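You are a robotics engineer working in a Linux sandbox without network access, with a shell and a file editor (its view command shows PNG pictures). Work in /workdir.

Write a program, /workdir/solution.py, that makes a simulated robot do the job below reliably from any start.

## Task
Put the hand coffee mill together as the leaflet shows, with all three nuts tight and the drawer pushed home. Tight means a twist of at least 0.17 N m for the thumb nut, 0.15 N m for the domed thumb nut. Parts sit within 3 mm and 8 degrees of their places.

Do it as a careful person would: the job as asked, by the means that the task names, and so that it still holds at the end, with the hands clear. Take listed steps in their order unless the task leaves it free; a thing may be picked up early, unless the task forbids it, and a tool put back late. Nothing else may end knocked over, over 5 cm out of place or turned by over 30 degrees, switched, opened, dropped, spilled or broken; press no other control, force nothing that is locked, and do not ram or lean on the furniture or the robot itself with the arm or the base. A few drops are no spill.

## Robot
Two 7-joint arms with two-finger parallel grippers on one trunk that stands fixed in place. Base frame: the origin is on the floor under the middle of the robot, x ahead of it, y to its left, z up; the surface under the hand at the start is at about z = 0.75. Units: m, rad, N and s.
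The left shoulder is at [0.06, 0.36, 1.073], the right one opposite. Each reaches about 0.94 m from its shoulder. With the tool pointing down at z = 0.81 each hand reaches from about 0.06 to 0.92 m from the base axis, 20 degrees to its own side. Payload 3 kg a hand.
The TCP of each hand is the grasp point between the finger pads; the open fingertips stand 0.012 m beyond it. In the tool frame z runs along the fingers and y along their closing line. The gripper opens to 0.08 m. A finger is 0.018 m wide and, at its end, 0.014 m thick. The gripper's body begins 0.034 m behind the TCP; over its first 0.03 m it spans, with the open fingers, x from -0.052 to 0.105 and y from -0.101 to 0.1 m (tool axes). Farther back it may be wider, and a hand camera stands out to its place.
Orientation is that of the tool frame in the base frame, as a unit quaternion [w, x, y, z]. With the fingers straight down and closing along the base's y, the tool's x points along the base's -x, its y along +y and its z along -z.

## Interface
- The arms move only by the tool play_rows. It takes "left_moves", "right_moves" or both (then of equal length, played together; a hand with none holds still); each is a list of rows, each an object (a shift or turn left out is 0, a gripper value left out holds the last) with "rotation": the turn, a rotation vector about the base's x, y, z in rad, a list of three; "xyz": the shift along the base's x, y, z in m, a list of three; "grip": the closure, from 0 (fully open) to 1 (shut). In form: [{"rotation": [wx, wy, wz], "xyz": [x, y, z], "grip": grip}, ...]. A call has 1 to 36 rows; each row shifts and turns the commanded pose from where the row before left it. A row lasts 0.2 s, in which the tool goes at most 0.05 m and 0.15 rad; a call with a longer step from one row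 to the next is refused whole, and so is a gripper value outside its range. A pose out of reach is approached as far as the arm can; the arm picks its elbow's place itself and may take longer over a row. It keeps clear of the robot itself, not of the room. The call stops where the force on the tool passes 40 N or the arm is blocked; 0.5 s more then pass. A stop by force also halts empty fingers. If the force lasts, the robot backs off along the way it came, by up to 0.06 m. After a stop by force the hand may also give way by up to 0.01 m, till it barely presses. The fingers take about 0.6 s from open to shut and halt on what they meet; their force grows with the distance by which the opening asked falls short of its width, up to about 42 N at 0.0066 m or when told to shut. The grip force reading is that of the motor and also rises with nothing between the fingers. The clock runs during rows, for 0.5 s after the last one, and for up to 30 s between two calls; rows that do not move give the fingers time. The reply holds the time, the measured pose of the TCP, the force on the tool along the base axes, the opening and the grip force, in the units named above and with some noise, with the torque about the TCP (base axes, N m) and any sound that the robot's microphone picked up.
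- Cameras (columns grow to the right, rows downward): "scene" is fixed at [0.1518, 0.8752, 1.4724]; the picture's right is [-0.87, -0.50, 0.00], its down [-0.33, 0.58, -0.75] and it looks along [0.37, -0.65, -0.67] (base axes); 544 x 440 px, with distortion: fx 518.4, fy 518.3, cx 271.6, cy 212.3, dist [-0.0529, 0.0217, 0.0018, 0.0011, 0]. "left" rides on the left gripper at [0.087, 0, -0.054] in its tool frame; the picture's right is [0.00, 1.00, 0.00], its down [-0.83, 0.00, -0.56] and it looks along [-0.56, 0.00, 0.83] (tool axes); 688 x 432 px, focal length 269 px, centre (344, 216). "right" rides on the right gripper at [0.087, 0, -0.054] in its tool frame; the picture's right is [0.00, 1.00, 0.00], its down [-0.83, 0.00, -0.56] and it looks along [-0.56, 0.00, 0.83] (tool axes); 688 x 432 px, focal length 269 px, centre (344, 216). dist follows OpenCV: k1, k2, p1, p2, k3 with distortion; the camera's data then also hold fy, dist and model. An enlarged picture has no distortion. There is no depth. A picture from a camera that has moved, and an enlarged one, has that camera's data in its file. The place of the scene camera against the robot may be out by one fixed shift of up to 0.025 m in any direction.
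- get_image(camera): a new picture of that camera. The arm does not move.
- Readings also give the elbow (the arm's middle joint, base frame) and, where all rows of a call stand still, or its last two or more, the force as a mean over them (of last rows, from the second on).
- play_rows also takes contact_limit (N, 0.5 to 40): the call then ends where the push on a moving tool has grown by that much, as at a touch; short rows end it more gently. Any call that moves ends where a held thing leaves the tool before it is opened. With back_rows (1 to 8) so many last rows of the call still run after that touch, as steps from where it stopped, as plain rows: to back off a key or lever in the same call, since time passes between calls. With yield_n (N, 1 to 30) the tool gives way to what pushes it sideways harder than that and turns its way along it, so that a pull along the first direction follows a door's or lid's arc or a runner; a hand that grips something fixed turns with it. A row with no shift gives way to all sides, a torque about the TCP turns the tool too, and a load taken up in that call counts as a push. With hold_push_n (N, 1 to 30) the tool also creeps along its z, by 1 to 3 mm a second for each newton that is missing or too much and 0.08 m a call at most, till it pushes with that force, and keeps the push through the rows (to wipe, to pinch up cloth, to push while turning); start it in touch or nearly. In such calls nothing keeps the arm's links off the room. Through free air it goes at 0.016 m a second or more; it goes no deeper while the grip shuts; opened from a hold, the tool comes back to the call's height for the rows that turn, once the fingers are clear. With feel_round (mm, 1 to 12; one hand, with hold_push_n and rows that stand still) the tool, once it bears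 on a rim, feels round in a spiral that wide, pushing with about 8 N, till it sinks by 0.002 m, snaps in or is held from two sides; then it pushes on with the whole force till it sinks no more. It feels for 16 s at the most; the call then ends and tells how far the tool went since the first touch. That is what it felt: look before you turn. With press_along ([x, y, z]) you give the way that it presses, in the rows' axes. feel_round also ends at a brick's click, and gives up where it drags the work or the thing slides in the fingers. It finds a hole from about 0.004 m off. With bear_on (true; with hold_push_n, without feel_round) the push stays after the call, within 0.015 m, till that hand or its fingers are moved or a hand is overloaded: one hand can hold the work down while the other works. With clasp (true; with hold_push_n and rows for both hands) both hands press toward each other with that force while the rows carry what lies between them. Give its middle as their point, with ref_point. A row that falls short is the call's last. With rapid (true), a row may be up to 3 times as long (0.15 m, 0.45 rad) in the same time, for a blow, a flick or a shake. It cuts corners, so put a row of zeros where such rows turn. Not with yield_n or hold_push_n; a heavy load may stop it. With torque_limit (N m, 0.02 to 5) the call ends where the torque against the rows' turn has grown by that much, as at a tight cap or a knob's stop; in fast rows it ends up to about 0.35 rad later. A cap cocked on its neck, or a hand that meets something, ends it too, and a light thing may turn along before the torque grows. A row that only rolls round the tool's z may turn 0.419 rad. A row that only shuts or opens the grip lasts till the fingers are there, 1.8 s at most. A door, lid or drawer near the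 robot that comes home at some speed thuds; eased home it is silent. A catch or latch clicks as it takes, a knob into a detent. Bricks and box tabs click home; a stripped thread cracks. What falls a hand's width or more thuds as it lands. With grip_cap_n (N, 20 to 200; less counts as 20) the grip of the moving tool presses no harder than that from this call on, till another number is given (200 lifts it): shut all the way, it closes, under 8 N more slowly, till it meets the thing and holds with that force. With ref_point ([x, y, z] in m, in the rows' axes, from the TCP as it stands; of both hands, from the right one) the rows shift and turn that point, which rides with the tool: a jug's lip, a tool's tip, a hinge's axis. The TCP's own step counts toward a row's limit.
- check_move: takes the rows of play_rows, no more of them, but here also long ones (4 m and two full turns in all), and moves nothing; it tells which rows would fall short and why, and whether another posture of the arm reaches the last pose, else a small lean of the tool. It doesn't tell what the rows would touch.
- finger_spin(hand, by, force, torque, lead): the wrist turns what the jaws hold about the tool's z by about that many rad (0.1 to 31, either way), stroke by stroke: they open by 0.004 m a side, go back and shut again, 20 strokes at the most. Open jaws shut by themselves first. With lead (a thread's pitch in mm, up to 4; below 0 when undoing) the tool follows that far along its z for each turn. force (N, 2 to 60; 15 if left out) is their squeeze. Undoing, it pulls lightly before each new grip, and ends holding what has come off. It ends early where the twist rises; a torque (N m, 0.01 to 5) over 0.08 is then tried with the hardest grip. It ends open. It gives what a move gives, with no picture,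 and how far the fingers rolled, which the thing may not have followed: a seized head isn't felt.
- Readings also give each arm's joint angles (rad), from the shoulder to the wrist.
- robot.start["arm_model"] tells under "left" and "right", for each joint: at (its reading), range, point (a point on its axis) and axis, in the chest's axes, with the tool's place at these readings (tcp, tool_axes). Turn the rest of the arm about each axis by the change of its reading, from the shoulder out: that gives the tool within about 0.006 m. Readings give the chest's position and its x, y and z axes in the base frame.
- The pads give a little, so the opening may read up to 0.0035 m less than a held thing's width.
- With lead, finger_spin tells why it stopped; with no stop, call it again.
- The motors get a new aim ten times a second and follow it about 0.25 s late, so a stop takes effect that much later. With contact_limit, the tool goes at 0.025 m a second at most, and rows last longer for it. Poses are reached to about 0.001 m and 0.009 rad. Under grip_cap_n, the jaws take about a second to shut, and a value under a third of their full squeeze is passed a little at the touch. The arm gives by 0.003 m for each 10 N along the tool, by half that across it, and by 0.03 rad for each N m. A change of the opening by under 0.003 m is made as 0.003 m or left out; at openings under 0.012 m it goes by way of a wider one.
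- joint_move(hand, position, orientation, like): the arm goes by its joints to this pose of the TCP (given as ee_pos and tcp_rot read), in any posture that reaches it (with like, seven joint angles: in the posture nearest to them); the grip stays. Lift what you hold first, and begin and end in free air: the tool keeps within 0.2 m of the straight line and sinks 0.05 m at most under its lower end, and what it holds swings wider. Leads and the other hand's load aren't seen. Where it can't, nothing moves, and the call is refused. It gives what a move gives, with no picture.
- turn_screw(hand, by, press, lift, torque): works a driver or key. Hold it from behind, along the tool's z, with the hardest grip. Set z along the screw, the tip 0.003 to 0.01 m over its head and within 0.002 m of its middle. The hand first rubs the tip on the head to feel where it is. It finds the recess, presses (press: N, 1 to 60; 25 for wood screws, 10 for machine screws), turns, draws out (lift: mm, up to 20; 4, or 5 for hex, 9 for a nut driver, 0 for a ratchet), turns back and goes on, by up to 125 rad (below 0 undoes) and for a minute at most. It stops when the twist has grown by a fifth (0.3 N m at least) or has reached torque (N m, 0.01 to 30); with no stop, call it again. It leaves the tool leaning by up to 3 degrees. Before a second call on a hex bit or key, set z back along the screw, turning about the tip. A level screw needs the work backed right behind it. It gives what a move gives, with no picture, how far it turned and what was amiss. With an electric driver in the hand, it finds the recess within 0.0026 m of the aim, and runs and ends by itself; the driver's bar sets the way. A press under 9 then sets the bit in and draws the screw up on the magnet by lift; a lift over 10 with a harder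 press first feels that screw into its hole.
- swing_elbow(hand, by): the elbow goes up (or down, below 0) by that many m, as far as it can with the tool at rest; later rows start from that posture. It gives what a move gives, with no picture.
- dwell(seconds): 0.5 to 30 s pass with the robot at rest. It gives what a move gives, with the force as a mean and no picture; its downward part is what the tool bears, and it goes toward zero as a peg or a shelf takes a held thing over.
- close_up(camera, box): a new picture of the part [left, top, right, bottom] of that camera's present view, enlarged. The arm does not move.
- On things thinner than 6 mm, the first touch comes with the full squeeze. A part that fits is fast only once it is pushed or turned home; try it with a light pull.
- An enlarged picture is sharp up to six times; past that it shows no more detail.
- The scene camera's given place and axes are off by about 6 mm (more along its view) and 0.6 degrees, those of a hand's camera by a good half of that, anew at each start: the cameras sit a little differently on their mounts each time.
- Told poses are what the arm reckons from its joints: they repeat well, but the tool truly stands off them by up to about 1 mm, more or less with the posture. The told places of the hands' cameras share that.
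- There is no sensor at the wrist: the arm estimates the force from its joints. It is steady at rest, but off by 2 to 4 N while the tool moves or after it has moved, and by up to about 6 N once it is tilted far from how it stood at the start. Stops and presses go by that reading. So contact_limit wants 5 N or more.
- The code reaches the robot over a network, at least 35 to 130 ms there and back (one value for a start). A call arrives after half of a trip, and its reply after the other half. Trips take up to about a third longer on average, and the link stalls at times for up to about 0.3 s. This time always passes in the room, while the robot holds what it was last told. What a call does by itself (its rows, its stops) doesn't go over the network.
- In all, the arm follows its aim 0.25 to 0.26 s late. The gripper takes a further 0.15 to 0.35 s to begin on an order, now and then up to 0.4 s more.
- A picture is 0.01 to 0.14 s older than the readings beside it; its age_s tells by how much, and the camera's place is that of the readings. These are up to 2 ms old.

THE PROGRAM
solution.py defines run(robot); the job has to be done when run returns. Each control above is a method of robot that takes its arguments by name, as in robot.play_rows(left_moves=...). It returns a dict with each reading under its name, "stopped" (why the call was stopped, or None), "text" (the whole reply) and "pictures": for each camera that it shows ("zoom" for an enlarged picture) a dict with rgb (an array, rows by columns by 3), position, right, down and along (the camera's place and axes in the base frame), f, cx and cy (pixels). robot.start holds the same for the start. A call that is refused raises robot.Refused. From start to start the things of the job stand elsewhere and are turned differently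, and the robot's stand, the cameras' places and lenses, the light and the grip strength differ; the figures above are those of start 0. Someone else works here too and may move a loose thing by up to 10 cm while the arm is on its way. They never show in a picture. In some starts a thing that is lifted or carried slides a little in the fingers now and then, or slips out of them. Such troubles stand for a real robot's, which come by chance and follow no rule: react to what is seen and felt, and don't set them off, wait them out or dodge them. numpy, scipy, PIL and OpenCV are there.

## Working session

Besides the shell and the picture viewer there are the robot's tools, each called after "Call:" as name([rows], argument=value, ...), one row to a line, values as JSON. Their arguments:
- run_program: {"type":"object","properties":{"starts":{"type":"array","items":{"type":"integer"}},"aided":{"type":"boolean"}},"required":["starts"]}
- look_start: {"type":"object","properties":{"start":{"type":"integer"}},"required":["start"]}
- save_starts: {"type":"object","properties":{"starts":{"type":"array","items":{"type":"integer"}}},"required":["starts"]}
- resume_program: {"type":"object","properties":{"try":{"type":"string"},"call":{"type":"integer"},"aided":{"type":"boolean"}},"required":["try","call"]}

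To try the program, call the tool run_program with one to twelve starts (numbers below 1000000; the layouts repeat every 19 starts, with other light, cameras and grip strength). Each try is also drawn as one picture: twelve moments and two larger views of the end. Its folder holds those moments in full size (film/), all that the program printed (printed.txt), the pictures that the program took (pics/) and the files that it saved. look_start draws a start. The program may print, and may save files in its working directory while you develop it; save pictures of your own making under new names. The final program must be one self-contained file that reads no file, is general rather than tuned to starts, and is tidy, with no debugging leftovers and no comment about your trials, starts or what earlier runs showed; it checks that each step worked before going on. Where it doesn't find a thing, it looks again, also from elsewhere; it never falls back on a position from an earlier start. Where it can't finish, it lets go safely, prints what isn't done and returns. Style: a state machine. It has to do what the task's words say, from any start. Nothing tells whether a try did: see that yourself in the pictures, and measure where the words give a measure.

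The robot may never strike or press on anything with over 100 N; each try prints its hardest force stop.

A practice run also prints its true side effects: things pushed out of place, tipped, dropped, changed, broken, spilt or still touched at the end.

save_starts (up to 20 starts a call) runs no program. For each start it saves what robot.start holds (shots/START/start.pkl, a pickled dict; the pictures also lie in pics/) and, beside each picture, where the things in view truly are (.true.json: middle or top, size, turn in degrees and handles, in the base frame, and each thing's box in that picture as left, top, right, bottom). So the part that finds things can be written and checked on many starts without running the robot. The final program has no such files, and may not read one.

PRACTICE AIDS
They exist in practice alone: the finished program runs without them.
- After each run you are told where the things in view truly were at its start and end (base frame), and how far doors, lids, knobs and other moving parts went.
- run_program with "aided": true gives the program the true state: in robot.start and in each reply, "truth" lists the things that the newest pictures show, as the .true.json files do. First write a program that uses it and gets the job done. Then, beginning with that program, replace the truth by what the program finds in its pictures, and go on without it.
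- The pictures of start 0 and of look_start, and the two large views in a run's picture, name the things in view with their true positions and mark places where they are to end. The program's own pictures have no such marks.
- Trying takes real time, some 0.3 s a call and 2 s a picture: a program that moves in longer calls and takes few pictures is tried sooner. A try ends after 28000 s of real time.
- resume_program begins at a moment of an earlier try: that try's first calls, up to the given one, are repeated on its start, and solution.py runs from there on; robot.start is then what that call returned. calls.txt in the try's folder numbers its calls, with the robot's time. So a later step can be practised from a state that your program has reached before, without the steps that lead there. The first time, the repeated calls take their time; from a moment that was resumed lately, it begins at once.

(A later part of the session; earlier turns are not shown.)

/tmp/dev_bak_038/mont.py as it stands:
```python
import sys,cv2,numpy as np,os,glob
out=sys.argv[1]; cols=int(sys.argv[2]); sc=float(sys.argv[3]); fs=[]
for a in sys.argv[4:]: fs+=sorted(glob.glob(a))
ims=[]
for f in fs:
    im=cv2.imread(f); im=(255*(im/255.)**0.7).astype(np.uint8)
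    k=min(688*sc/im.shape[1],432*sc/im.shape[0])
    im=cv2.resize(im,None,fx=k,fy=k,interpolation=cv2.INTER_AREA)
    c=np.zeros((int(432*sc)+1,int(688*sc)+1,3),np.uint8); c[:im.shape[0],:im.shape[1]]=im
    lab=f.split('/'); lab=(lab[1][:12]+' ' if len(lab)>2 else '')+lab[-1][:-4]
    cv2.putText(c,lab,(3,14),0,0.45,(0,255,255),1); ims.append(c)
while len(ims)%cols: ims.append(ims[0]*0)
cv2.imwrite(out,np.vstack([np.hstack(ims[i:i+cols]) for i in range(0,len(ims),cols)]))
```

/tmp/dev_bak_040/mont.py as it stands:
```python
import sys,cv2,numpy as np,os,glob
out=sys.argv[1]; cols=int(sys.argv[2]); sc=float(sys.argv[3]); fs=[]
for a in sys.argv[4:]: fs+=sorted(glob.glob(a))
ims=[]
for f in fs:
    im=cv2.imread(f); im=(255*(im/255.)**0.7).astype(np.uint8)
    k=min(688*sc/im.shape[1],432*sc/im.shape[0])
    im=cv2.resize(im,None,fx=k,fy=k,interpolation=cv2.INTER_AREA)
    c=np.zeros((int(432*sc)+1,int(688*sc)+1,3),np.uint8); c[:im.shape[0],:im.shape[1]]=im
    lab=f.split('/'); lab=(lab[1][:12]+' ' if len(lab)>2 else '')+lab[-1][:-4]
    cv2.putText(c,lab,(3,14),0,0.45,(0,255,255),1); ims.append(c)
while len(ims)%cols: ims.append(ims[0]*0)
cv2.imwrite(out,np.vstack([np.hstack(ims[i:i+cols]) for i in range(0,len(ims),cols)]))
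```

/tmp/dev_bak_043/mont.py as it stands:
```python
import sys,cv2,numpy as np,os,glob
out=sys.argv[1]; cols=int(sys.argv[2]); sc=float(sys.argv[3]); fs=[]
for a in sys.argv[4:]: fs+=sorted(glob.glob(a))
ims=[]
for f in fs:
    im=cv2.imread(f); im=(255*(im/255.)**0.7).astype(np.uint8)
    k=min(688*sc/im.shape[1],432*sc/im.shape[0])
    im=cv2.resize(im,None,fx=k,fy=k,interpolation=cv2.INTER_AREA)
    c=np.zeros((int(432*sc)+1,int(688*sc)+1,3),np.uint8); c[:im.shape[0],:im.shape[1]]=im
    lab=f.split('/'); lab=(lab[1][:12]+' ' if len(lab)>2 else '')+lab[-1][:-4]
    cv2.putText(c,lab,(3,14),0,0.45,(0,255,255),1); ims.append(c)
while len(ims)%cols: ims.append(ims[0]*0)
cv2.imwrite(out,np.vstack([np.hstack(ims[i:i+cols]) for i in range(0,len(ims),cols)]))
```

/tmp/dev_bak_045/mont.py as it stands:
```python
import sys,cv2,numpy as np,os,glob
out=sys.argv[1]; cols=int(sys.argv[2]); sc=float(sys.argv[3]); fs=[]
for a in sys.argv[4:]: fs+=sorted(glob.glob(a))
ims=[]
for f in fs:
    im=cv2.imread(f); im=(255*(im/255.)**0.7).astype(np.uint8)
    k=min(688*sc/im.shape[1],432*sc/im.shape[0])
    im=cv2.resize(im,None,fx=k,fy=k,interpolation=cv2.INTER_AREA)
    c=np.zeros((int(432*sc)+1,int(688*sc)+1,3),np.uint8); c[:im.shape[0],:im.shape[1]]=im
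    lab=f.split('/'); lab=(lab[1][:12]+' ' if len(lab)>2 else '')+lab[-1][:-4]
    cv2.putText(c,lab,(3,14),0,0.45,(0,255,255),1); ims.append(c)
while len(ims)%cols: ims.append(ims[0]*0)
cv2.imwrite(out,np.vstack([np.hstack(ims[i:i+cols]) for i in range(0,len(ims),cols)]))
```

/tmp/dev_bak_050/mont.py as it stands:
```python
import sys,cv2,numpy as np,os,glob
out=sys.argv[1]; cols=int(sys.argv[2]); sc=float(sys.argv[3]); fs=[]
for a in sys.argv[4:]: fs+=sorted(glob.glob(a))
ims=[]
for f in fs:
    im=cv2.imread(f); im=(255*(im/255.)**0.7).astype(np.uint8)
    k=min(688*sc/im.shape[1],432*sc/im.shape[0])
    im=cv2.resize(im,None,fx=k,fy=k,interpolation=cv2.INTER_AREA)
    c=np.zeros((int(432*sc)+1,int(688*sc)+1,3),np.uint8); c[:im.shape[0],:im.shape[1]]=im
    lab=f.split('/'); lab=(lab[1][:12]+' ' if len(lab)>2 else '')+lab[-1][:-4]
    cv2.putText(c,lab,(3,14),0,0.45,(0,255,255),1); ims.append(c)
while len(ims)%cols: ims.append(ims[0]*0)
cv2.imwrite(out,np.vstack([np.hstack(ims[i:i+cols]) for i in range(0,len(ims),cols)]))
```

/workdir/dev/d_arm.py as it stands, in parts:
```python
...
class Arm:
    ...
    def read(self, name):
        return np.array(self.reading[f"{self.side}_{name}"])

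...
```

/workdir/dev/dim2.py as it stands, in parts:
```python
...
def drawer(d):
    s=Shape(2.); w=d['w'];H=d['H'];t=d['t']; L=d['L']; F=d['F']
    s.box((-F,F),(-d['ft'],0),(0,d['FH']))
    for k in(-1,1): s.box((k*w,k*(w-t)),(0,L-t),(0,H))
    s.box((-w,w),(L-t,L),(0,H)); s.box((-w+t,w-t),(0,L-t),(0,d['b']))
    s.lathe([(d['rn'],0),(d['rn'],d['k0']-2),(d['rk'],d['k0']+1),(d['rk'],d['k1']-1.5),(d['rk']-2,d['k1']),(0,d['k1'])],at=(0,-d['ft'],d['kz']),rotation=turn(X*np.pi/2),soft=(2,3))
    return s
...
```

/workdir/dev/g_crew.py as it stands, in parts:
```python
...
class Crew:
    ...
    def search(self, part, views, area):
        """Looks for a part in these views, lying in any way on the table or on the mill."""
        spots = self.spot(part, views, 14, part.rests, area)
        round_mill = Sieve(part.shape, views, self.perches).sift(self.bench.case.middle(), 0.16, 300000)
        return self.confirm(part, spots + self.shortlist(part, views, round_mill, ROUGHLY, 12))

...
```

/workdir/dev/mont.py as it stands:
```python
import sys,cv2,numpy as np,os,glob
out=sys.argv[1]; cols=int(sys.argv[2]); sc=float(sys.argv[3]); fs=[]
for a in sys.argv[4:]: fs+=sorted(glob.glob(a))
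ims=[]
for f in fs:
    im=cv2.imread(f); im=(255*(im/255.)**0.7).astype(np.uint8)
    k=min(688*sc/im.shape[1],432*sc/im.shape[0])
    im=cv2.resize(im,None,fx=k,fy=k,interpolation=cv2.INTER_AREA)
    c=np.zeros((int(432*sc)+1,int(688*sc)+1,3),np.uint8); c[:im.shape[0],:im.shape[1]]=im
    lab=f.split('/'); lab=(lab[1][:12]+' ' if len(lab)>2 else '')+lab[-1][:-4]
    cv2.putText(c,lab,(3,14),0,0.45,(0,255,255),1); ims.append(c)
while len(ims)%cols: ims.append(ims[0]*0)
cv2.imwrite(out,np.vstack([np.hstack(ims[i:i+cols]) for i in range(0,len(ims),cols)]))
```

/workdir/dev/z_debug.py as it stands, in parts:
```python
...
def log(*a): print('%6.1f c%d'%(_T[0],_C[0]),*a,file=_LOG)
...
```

View /workdir/runs/050_start136/film.png

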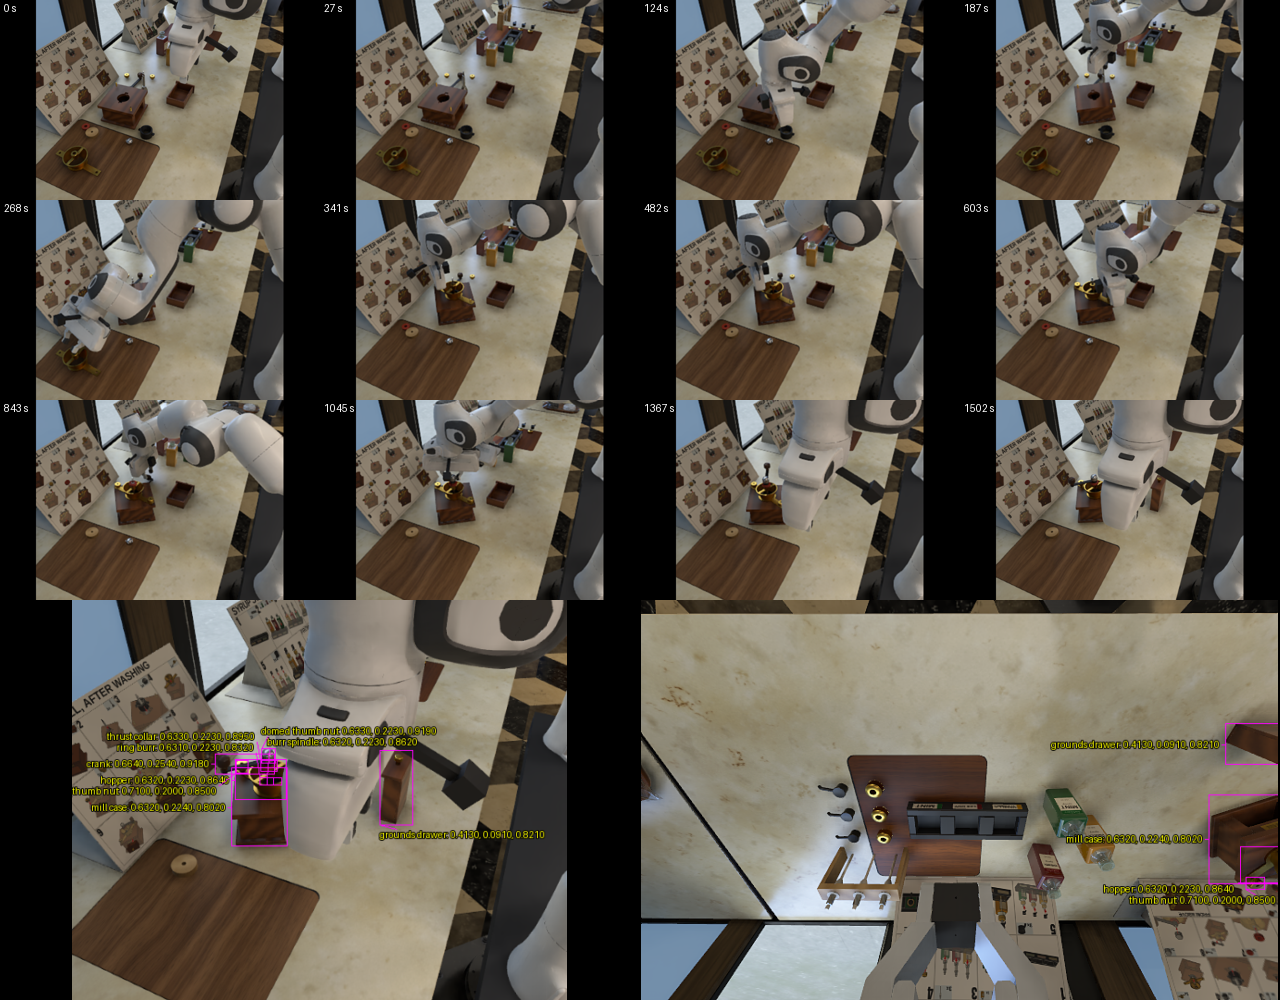

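```bash
cd /workdir; sed -n 408,436p runs/050_start136/log.txt | cut -c1-200; echo ...; sed -n 472,520p runs/050_start136/log.txt | sed -e 's/(the readings.*one//' | cut -c1-260; cd runs/050_start136; python3 ../../dev/mont.py /tmp/m.png 2 1 d198_*.jpg d201_*.jpg d202_*.jpg d220_ex0.jpg; ls d19[89]* d20[0-4]*
```

```text
1268.0 c727    grip 4.4 42.7
1269.0 c729    fit d200 match drawer met 0.68 d [-1.   0.1  0.5] [ 0.5 -0.  -0.3] [487.9 21.5 770.4] y-1.7 t0.5
1269.0 c729 CARRY drawer
1271.3 c730 SEAT drawer
1271.3 c731    fit d201 match drawer met 0.68 d [-0.3  0.5 -0.5] [ 0.2 -0.3  0. ] [467.5 116.5 769.5] y-55.2 t0.8
1280.3 c741    call play_rows 1.2s stopped in row 3 (right hand): the force on the tool changed by as much as was asked; the commanded pose now lies on the row's line, as far along as the tool got  q 
1280.3 c741    track [ 1.19  0.89 -0.4   1.7   0.69  0.25 -0.26] real [ 1.22  0.74 -0.34  1.97  0.74  0.11 -0.33]
1280.3 c741    feel short 70.1 F [-1.1, -1.0, -2.5] side [-57.8 -39.6  -0.9]
1286.3 c742    call play_rows 6.0s stopped in row 2 (right hand): it sank and bears again, or is held from two sides; the commanded pose is now the measured one  q [1.05, 0.74, -0.21, 1.9, 0.71, 0.14,
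1286.3 c742    wriggle short 49.4 F [-0.1, -1.5, -3.8] side [-37.6 -32.4   0.2]
1287.7 c743    call play_rows 1.4s stopped in row 4 (right hand): the force on the tool changed by as much as was asked; the commanded pose now lies on the row's line, as far along as the tool got  q 
1287.7 c743    track [ 1.05  0.85 -0.27  1.7   0.66  0.26 -0.47] real [ 1.05  0.76 -0.22  1.87  0.69  0.17 -0.52]
1287.7 c743    feel short 40.1 F [-1.7, 2.4, -4.1] side [-34.  -21.4  -0.5]
1294.4 c744    call play_rows 6.7s stopped in row 2 (right hand): it sank and bears again, or is held from two sides; the commanded pose is now the measured one  q [1.0, 0.77, -0.18, 1.83, 0.67, 0.18,
1294.4 c744    wriggle short 29.1 F [-2.0, 0.4, -3.8] side [-23.3 -17.5  -0.7]
1295.5 c745    call play_rows 1.1s stopped in row 3 (right hand): the force on the tool changed by as much as was asked; the commanded pose now lies on the row's line, as far along as the tool got  q 
1295.5 c745    feel short 27.2 F [-2.5, 1.4, -3.8] side [-22.7 -15.1  -0.1]
1303.8 c746    call play_rows 8.3s stopped in row 2 (right hand): it sank and bears again, or is held from two sides; the commanded pose is now the measured one  q [0.93, 0.8, -0.15, 1.73, 0.6, 0.3, -
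1303.8 c746    wriggle short 8.6 F [0.7, 0.6, -4.3] side [-6.9 -5.3  3. ]
1304.9 c747    call play_rows 1.1s stopped in row 2 (right hand): the force on the tool changed by as much as was asked; the commanded pose now lies on the row's line, as far along as the tool got  q 
1304.9 c747    feel short 7.6 F [-0.3, 0.5, -3.9] side [-6.4 -4.1 -0.7]
1306.1 c748    grip 14.4 0.1
1308.6 c750 CHECK drawer
1308.6 c751    fit d202 sight_case case met 0.31 d [-1.8  0.6  1. ] [-0.   0.  -0.9] [632.4 233.8 751.2] y-56.4 t0.0
1308.6 c751    fit d203 sight_case case met 0.30 d [ 0.2 -0.9  1. ] [ 0.   0.  -0.2] [634.4 232.3 751.2] y-55.7 t0.0
1308.6 c751   SETBACK the case is not where it was seen
1308.6 c751 RECOVER drawer
1308.6 c751 PLAN drawer
1308.6 c751 FIND drawer
...
1397.3 c801 PLAN drawer
1397.3 c801 FIND drawer
1411.9 c806    make_out d220 drawer met 0.70 ev 1017 [551.0 198.2 763.1] y-63.7 t0.1 -> [566.2 143.6 754.2] y-17.8 t7.5
1424.2 c810    make_out d221 drawer met 0.70 ev 1114 [566.2 143.6 754.2] y-17.8 t7.5 -> [566.1 143.5 754.3] y-17.8 t7.3
1424.2 c810 PLAN drawer
1424.2 c810   move left drawer at [566.1 143.5 754.3] y-17.8 t7.3 h1.3>1.3 lean -0.00>0.09 to [448.5 76.8 753.9] y-17.3 t5.0 cpu 0.9
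1424.2 c810 GRASP drawer
1434.9 c812    fit d222 match drawer met 0.68 d [ 0.6  1.3 -0.3] [ 0.  -0.1 -0. ] rel [54.8 -131.7 3.8] y45.9 t7.3
1437.5 c814    feel short -0.1 F [0.1, 0.8, -0.1] side [-0.1  0.1 -0.1]
1441.2 c818    grip 16.5 43.2
1442.2 c820    fit d223 match drawer met 0.44 d [ 0.3 -0.6  1.7] [-0.4  1.6  1.2] rel [54.9 -132.6 22.8] y47.2 t5.4
1442.2 c820    fit d224 match drawer met 0.51 d [-0.7 -0.   2.2] [ 1.   4.3 -0.7] rel [55.6 -134.9 20.7] y45.7 t1.9
1442.2 c820    fit d225 match drawer met 0.51 d [-1.1 -2.   0.7] [-3.4  5.6  1.1] rel [55.6 -134.5 21.9] y47.2 t0.5
1442.2 c820    fit d226 match drawer met 0.66 d [-1.6 -2.7  7.2] [-5.3  7.5  0.5] rel [56.0 -135.3 21.3] y46.6 t2.2
1442.2 c820 CARRY drawer
1442.2 c820    travel: the left arm finds no way from [557.0 123.1 796.1] y-107.8 t179.6 h1.26 [0.28, 0.5, 0.15, 2.2, -0.15, 0.46, 1.81] to [438.8 57.7 791.5] y-107.9 t174.0 h1.25 now [557.0 123.1 796.1] y-107.8 t179.6
1442.2 c820   SETBACK the left arm finds no way
1442.2 c820 RECOVER drawer
1442.2 c820 CARRY drawer
1446.7 c821    call play_rows 4.5s stopped in row 16 (left hand): the force on the tool passed its limit at 43 N   q [0.3, 0.15, 0.24, 2.39, -0.1, 0.61, 1.62]
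1446.7 c821    travel: the left arm was stopped: stopped in row 16 (left hand): the force on the tool passed its limit at 43 N  from [557.0 123.1 796.1] y-107.8 t179.6 h1.26 [0.28, 0.5, 0.15, 2.2, -0.15, 0.46, 1.81] to [410.9 76.2 788.4] y-137.8 t178.4 h0.74 n
1446.7 c821   SETBACK the left arm was stopped: stopped in row 16 (left hand): the force on the tool passed its limit at 43 N 
1446.7 c821 RECOVER drawer
1446.7 c821 CARRY drawer
1449.3 c822    call play_rows 2.6s stopped in row 10 (left hand): the force on the tool passed its limit at 40 N   q [0.28, 0.08, 0.24, 2.51, -0.08, 0.55, 1.08]
1449.3 c822    travel: the left arm was stopped: stopped in row 10 (left hand): the force on the tool passed its limit at 40 N  from [487.8 98.6 896.5] y-122.8 t178.9 h1.00 [0.3, 0.15, 0.24, 2.39, -0.1, 0.61, 1.62] to [465.1 124.0 788.4] y-152.8 t178.4 h0.48 n
1449.3 c822   SETBACK the left arm was stopped: stopped in row 10 (left hand): the force on the tool passed its limit at 40 N 
1449.3 c822 RECOVER drawer
1449.3 c822 CARRY drawer
1452.8 c823    call play_rows 3.5s stopped in row 14 (left hand): the force on the tool passed its limit at 40 N   q [0.28, 0.08, 0.25, 2.51, -0.07, 0.54, 1.07]
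1452.8 c823    travel: the left arm was stopped: stopped in row 14 (left hand): the force on the tool passed its limit at 40 N  from [465.5 123.5 894.7] y-152.3 t178.4 h0.48 [0.28, 0.08, 0.24, 2.51, -0.08, 0.55, 1.08] to [465.5 123.5 788.4] y-152.3 t178.4 h0.4
1452.8 c823   SETBACK the left arm was stopped: stopped in row 14 (left hand): the force on the tool passed its limit at 40 N 
1452.8 c823 RECOVER drawer
1452.8 c823 CARRY drawer
1457.0 c824    call play_rows 4.2s stopped in row 17 (left hand): the force on the tool passed its limit at 40 N   q [0.26, 0.08, 0.26, 2.51, -0.1, 0.54, 1.09]
1457.0 c824    travel: the left arm was stopped: stopped in row 17 (left hand): the force on the tool passed its limit at 40 N  from [465.2 123.9 894.0] y-152.3 t178.6 h0.48 [0.28, 0.08, 0.25, 2.51, -0.07, 0.54, 1.07] to [465.2 123.9 788.4] y-152.3 t178.4 h0.4
1457.0 c824   SETBACK the left arm was stopped: stopped in row 17 (left hand): the force on the tool passed its limit at 40 N 
1457.0 c824 RECOVER drawer
1457.0 c824 CARRY drawer
1461.9 c825    call play_rows 4.9s stopped in row 22 (left hand): the force on the tool passed its limit at 40 N   q [0.25, 0.09, 0.27, 2.5, -0.1, 0.55, 1.09]
1461.9 c825    travel: the left arm was stopped: stopped in row 22 (left hand): the force on the tool passed its limit at 40 N  from [466.6 123.9 892.8] y-152.3 t178.0 h0.48 [0.26, 0.08, 0.26, 2.51, -0.1, 0.54, 1.09] to [466.6 123.9 788.4] y-152.3 t178.4 h0.48
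1461.9 c825   SETBACK the left arm was stopped: stopped in row 22 (left hand): the force on the tool passed its limit at 40 N 
1461.9 c825 RECOVER drawer
1461.9 c825 CARRY drawer
1466.9 c826    call play_rows 5.0s stopped in row 22 (left hand): the force on the tool passed its limit at 40 N   q [0.24, 0.09, 0.28, 2.5, -0.1, 0.53, 1.09]
1466.9 c826    travel: the left arm was stopped: stopped in row 22 (left hand): the force on the tool passed its limit at 40 N  from [467.5 125.0 891.1] y-152.4 t178.2 h0.48 [0.25, 0.09, 0.27, 2.5, -0.1, 0.55, 1.09] to [467.5 125.0 788.4] y-152.3 t178.4 h0.48 
1466.9 c826   SETBACK the left arm was stopped: stopped in row 22 (left hand): the force on the tool passed its limit at 40 N 
1466.9 c826 RECOVER drawer
1466.9 c826 CARRY drawer
d198_case0.jpg
d199_drawer0.jpg
d200_drawer0.jpg
d201_drawer0.jpg
d202_case0.jpg
d203_case0.jpg
d204_case0.jpg
```

View /tmp/m.png

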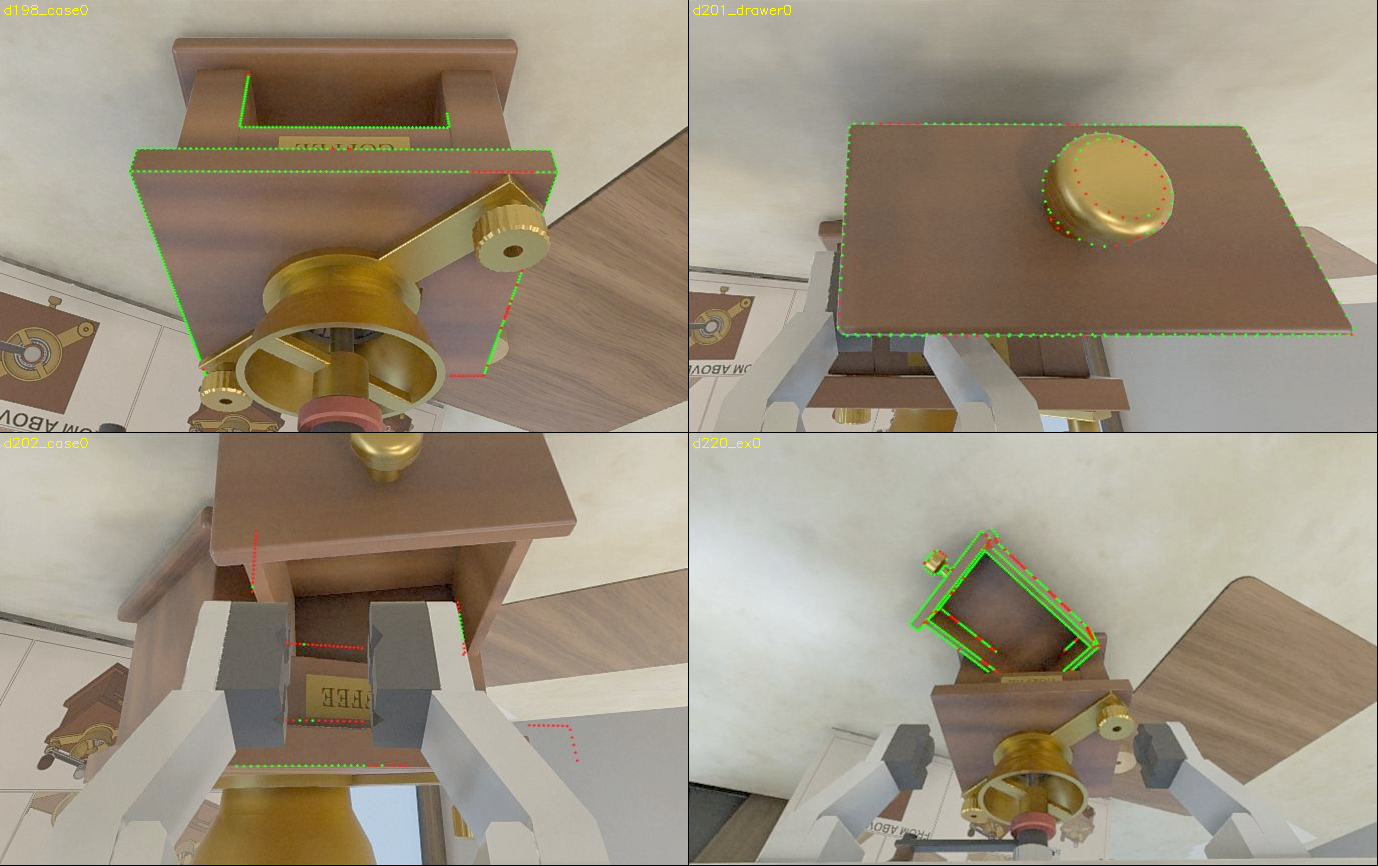

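```bash
cd /workdir; for f in runs/04[0-6]*/log.txt runs/050*/log.txt; do awk -v f=$(basename $(dirname $f)) '/ move .* drawer .* fit /{arm=$4; lean=$0; sub(/.*lean /,"",lean); sub(/ .*/,"",lean)} /SEAT drawer/{on=1; s=""} on&&/(feel|wriggle) short/{s=s" "substr($3,1,1) $5} on&&/CHECK|SETBACK/{on=0; chk=1; printf "%s %s %s:%s",f,arm,lean,s} chk&&/sight_case/{sub(/.*met/,""); printf " | case %s",$0; chk=0; print ""}' $f; done | sed -e 's/  */ /g' -e 's/\] \[[0-9][0-9][0-9]\..*//' | awk '{n=gsub(/ w/," w"); if(n>0) print; else c[$2]++} END{for(k in c) print k,c[k]}' | cut -c1-200; grep -n "def drawer_shape" -A22 dev/c_parts.py; grep -n "def case_shape" -A24 dev/c_parts.py;  grep -n '"drawer"' -A6 dev/c_parts.py
```

```text
040_start200 right -0.45>-0.45: f60.5 w-18.4 | case 0.72 d [-1. 0.9 0.6] [-0. -0. -0.9
043_start107 left 0.55>0.55: f60.8 w55.0 | case 0.56 d [ 1.1 4. -0.1] [ 0. 0.1 -0.1
043_start108 left -0.30>-0.30: f71.3 w-8.2 | case 0.73 d [0.8 0.2 0.9] [-0. 0. 2.
043_start112 right -0.30>-0.30: f70.5 w5.2 | case 0.74 d [4. 1.6 1. ] [-0.1 0. -0.3
045_start114 right -0.45>-0.45: f71.5 w-9.2 f-0.3 | case 0.77 d [-1.9 1.4 0.1] [ 0. -0. 1.2
046_start124 right -0.45>-0.45: f67.8 w-11.6 f0.1 | case 0.66 d [0.1 1.4 0.1] [ 0. -0.1 -1.2
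050_start136 right -0.45>-0.45: f70.1 w49.4 f40.1 w29.1 f27.2 w8.6 f7.6 | case 0.31 d [-1.8 0.6 1. ] [-0. 0. -0.9
050_start137 right -0.45>-0.45: f14.4 w2.3 f2.3 | case 0.72 d [0.9 0.8 1.1] [-0.1 -0. 0.5
050_start140 right -0.45>-0.45: f71.0 w-9.0 f-0.2 | case 0.67 d [ 1.4 -0.8 0.6] [-0. -0. 0.4
050_start143 right -0.45>-0.45: f68.4 w-10.3 f1.8 | case 0.77 d [-2.3 2.3 0.2] [ 0. -0.1 0.8
left 22
right 12
93:def drawer_shape():
94-    """The origin lies at the foot of the front's inner face, and the knob points along -y."""
95-    shape = Shape(2.0).box((-44.7, 44.7), (-7.6, 0), (0, 42)).box((-40, 40), (111.4, 116.2), (0, 36))
96-    shape.box((-35.2, 35.2), (0, 111.4), (0, 5))
97-    for side in (-1, 1):
98-        shape.box((side * 40, side * 35.2), (0, 111.4), (0, 36))
99-    knob = [(3.9, 0), (3.9, 7.5), (8.7, 10.4), (8.7, 17.7), (6.7, 19.2), (0, 19.2)]
100-    return shape.lathe(knob, (0, -7.6, 21), turn(X * math.pi / 2), soft=(2, 3))
101-
102-
103-def bottle_shape():
104-    """A square syrup bottle, which is no part of the mill."""
105-    return Shape(2.0).box((-24, 24), (-24, 24), (5, 105)).lathe([(14, 105), (14, 133), (10, 133)])
106-
107-
108-ROUND = 24                  # the symmetry of a part that looks alike all round
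109-ACROSS, ALONG = (Y, -Y), (X, -X)
110-
111-# Where the fingers may close on a part: the middle between them and the closing lines (None for any line across
112-# its z), in its axes; the width; how far the fingertips go past the middle; whether the part can be fitted so.
113-Pinch = namedtuple("Pinch", "centre closings width depth fits", defaults=(True,))
114-
115-
18:def case_shape():
19-    """The drawer's opening faces -y."""
20-    shape = Shape(2.0).box((-73.9, 73.9), (-73.9, 73.9), (75.4, LID)).circle(24.4, (0, 0, LID))
21-    shape.box((-73.5, 73.5), (-73.5, 73.5), (0, 12), edges=False)
22-    shape.box((-64, 64), (-64, 64), (12, 75.4), edges=False)
23-    for side in (-1, 1):
24-        shape.line(*[(side * x, y, LID) for x, y in ((24.5, 6.3), (33.6, 6.3), (33.6, -6.3), (24.5, -6.3))])
25-        shape.lathe([(2.9, LID), (2.9, 103.5), (2, 105.2), (0, 105.2)], (side * STUD, side * STUD, 0), soft=(1,))
26-    shape.cloud = shape.cloud[np.linalg.norm(shape.cloud[:, :2], axis=1) > 24.4 * MM]
27-    return shape
28-
29-
30-def opening_shape():
31-    """The rim of the drawer's opening in the case."""
32-    shape = Shape(1.5).line((-41.2, -64.2, 13), (-41.2, -64.2, 51.5), (41.2, -64.2, 51.5), (41.2, -64.2, 13))
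33-    return shape.box((-64, 64), (-64, 64), (12, 75.4), edges=False)
34-
35-
36-THREADED_TIP = [(2.85, 105.2), (2.85, 115.7), (1.9, 117.3), (0, 117.3)]
37-
38-
39-def spindle_shape():
40-    shape = Shape(0.7).lathe([(0, 0), (4, 0), (4, 13.2), (16.6, 13.2), (7.7, 37.2), (4.92, 37.2), (4.92, 96.2),
41-                              (0, 96.2)])
42-    shape.box((-3.25, 3.25), (-3.25, 3.25), (96.2, 105.2), edges=False)
190:        Part("drawer", drawer_shape(), 1, (0.33, -0.27),
191-             [*walls, Pinch((0, 113.8, 29), ACROSS, 4.8, 7, False), Pinch((0, -21.6, 21), ALONG, 17.4, 6, False)],
192-             seat(0, -110, 12.8), (94,), (0, -1, 0), 45.8),
193-    ]
```

```bash
cd /workdir; for f in runs/04[3-6]*/log.txt runs/050*/log.txt; do awk -v f=$(basename $(dirname $f)) '/PUSH drawer/{on=1; s=""} on&&/match drawer/{s=s" "$8} on&&/feel short/{s=s" |"$5"|"} on&&/PLAN|SETBACK/{on=0; printf "%s%s; ",substr(f,10),s}' $f; done | fold -w 200
```

```text
104 0.66 |-0.2| 0.48 0.51; 105 0.71 |1.7| 0.67; 106 0.73 |1.3| 0.59; 107 0.75 |0.9| 0.65; 108 0.69 |1.8| 0.61; 109 0.66 |1.1| 0.60; 110 0.69 |0.7| 0.64; 111 0.66 |0.5| 0.67; 112 0.27 0.45 |51.1| 0.23 
0.48 |58.9| 0.21 0.73 |62.6| 0.16 0.49; 112 0.60 |59.3| 0.26 0.63 |60.6| 0.33 0.60 |60.3| 0.16 0.33 0.54; 113 0.70 |1.7| 0.57 0.57 |3.6| 0.52 0.52; 112 0.25 0.76 |0.6| |0.9| |-0.6| 0.60 |1.4| 0.67 |3.
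0| 0.65; 114 0.71 |1.1| 0.65; 115 0.62 |0.5| 0.57 0.57 |1.4| 0.59; 116 0.75 |1.0| 0.61; 117 0.71 |0.9| 0.61; 118 0.71 |1.1| 0.55 0.61; 119 0.74 |0.9| 0.66; 120 0.76 |1.3| 0.69 |3.2| 0.70; 121 0.60 |-0
.3| 0.58; 122 0.69 |0.4| 0.62; 123 0.66 |0.4| 0.55 0.51; 124 0.70 |1.5| 0.70; 125 0.76 |1.5| 0.72; 127 0.64 |0.8| 0.54 0.56 0.63; 128 0.71 |1.0| 0.61; 129 0.65 |1.0| 0.58 0.58; 130 0.74 |1.7| 0.73; 13
1 0.65 |0.4| 0.61; 132 0.70 |0.4| 0.60; 133 0.70 |0.8| 0.65; 134 0.65 |0.4| 0.55 0.57 0.67; 136 0.19 0.20 0.39 |84.4| 0.18 0.21 0.38 |59.5| 0.20 0.21 0.30 |63.8| 0.19 0.21 0.30; 137 0.39 0.55 0.48 |6.
8| |-1.0| |-0.7| 0.58 0.58 |1.5| 0.73; 138 0.72 |1.0| 0.64 |3.4| 0.66; 139 0.73 |1.1| 0.64; 140 0.72 |0.1| 0.63; 141 0.71 |1.3| 0.60 |3.4| 0.58; 142 0.62 |1.5| 0.57 0.58; 143 0.70 |1.2| 0.62; 144 0.70
 |0.8| 0.59; 145 0.71 |0.8| 0.67; 146 0.65 |0.6| 0.61; 147 0.73 |0.7| 0.58; 
```

```bash
cd /workdir; cat > /tmp/w.py <<'EE'
import re,glob,math,numpy as np
for f in sorted(glob.glob('runs/04[0-6]*/log.txt')+glob.glob('runs/050*/log.txt')):
    L=open(f).read().split('\n'); yaw=0; on=False; out=''
    for l in L:
        m=re.search(r'sight_case case met.* y(-?[\d.]+) t',l)
        if m and not on: yaw=math.radians(float(m[1]))
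        m=re.search(r'move (\w+) drawer.*lean (\S+) fit',l)
        if m: head=m[1]+' '+m[2]
        if 'SEAT drawer' in l: on=True; out=''
        if on:
            m=re.search(r'(feel|wriggle) short (\S+) F.*side \[(.*)\]',l)
            if m:
                s=np.array(m[3].split(),float); out+=' %s%s(x%.1f z%.1f)'%(m[1][0],m[2],s[0]*math.cos(yaw)+s[1]*math.sin(yaw),s[2])
            m=re.search(r'sight_case case met \S+ d \[(.*?)\] \[(.*?)\]',l)
            if m:
                s=np.array(m[1].split(),float); a=float(m[2].split()[2]); out+=' case dx%.1f dy%.1f a%.1f'%(s[0]*math.cos(yaw)+s[1]*math.sin(yaw),-s[0]*math.sin(yaw)+s[1]*math.cos(yaw),a)
            m=re.search(r'match drawer.*rel (.*)',l)
            if m and 'case' in out: out+=' '+m[1]
            if 'PLAN' in l or 'SETBACK' in l:
                on=False
                if 'right' in head or ' w' in out: print(f[5:-8],head,out[:170])
EE
python3 /tmp/w.py
```

```text
040_start200 right -0.45>-0.45  f60.5(x0.2 z-0.2) w-18.4(x-0.5 z0.2) case dx-0.6 dy1.2 a-0.9 [1.7 -117.3 11.5] y1.1 t0.3
043_start105 right -0.45>-0.45  f-0.3(x-0.7 z-0.3) case dx-0.3 dy-1.1 a0.4 [-0.8 -109.4 12.7] y-1.2 t1.0
043_start106 right -0.45>-0.45  f-0.3(x-0.4 z-0.1) case dx1.0 dy0.6 a-0.1 [-1.4 -117.3 12.5] y-0.5 t0.1
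043_start107 left 0.55>0.55  f60.8(x-0.4 z-0.3) w55.0(x-0.5 z0.4)
043_start107 right -0.45>-0.45  f0.5(x0.6 z0.2) case dx0.1 dy0.3 a-0.4 [0.8 -117.9 12.6] y0.9 t0.7
043_start108 left -0.30>-0.30  f71.3(x0.5 z-0.3) w-8.2(x-0.1 z-0.4) case dx0.2 dy0.8 a2.0 [-3.3 -108.5 11.5] y-1.5 t0.9
043_start110 right -0.30>-0.30  f0.8(x-0.7 z-0.4) case dx-0.1 dy-0.6 a0.1 [-1.1 -108.5 12.3] y-0.3 t0.6
043_start111 right -0.30>-0.29  f-0.1(x0.1 z0.4) case dx0.1 dy0.2 a-0.0 [0.2 -107.6 12.0] y-0.4 t0.2
043_start112 right -0.30>-0.30  f70.5(x0.0 z-0.2) w5.2(x-0.2 z1.6) case dx0.8 dy4.2 a-0.3 [1.1 -116.6 12.1] y2.9 t0.7 [1.2 -117.2 8.4] y3.0 t2.3 [0.9 -118.2 4.5] y2.1 t9.0
045_start114 right -0.45>-0.45  f71.5(x0.5 z-0.6) w-9.2(x-1.2 z4.2) f-0.3(x0.5 z0.3) case dx-2.0 dy1.3 a1.2 [-1.5 -113.2 12.4] y-1.5 t0.4
045_start117 right -0.45>-0.45  f0.6(x1.1 z0.1) case dx0.8 dy0.2 a-0.2 [1.1 -109.5 12.2] y0.0 t0.1
046_start124 right -0.45>-0.45  f67.8(x0.1 z-0.4) w-11.6(x-3.0 z0.4) f0.1(x0.3 z0.0) case dx0.5 dy1.3 a-1.2 [-1.2 -108.8 12.1] y-1.0 t0.5
046_start125 right -0.30>-0.30  f0.5(x-1.0 z0.0) case dx-0.6 dy-0.3 a-0.0 [0.1 -109.3 12.1] y0.1 t0.2
046_start129 right -0.30>-0.30  f0.9(x-0.3 z-0.1) case dx1.4 dy-0.7 a-0.6 [-0.7 -108.1 12.2] y0.5 t0.5
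046_start130 right -0.45>-0.45  f0.3(x-1.4 z0.4) case dx-0.2 dy0.2 a0.5 [-1.4 -109.4 12.6] y-1.0 t0.6
046_start133 right -0.45>-0.45  f0.6(x1.1 z-0.1) case dx1.0 dy-0.5 a-0.7 [1.6 -109.3 12.2] y0.6 t0.4
050_start136 right -0.45>-0.45  f70.1(x-0.1 z-0.9) w49.4(x5.4 z0.2) f40.1(x-1.6 z-0.5) w29.1(x1.2 z-0.7) f27.2(x-0.4 z-0.1) w8.6(x0.5 z3.0) f7.6(x-0.2 z-0.7) case dx-1.5 dy-1.1 a-0.9 case dx0.9 dy-0.3 
050_start137 right -0.45>-0.45  f14.4(x0.6 z0.2) w2.3(x3.9 z0.7) f2.3(x0.3 z0.3) case dx0.6 dy1.1 a0.5 [0.1 -113.8 11.3] y2.3 t0.6 [3.0 -110.6 7.7] y2.7 t6.9 [3.5 -111.4 7.4] y2.3 t5.1
050_start140 right -0.45>-0.45  f71.0(x-0.6 z-0.2) w-9.0(x-0.6 z1.3) f-0.2(x0.0 z-0.5) case dx1.5 dy0.5 a0.4 [-1.5 -110.6 11.9] y-0.4 t0.6
050_start143 right -0.45>-0.45  f68.4(x0.6 z-0.1) w-10.3(x-0.1 z0.2) f1.8(x0.1 z-0.4) case dx-1.4 dy3.0 a0.8 [0.1 -109.7 11.9] y-0.1 t0.5
050_start144 right -0.45>-0.45  f1.2(x-0.0 z0.2) case dx0.8 dy-0.5 a-0.4 [-0.3 -110.1 12.6] y-0.0 t0.2
050_start147 right -0.45>-0.45  f1.7(x-0.3 z0.1) case dx-0.2 dy0.1 a0.4 [-0.8 -110.4 12.2] y-0.7 t0.3
```

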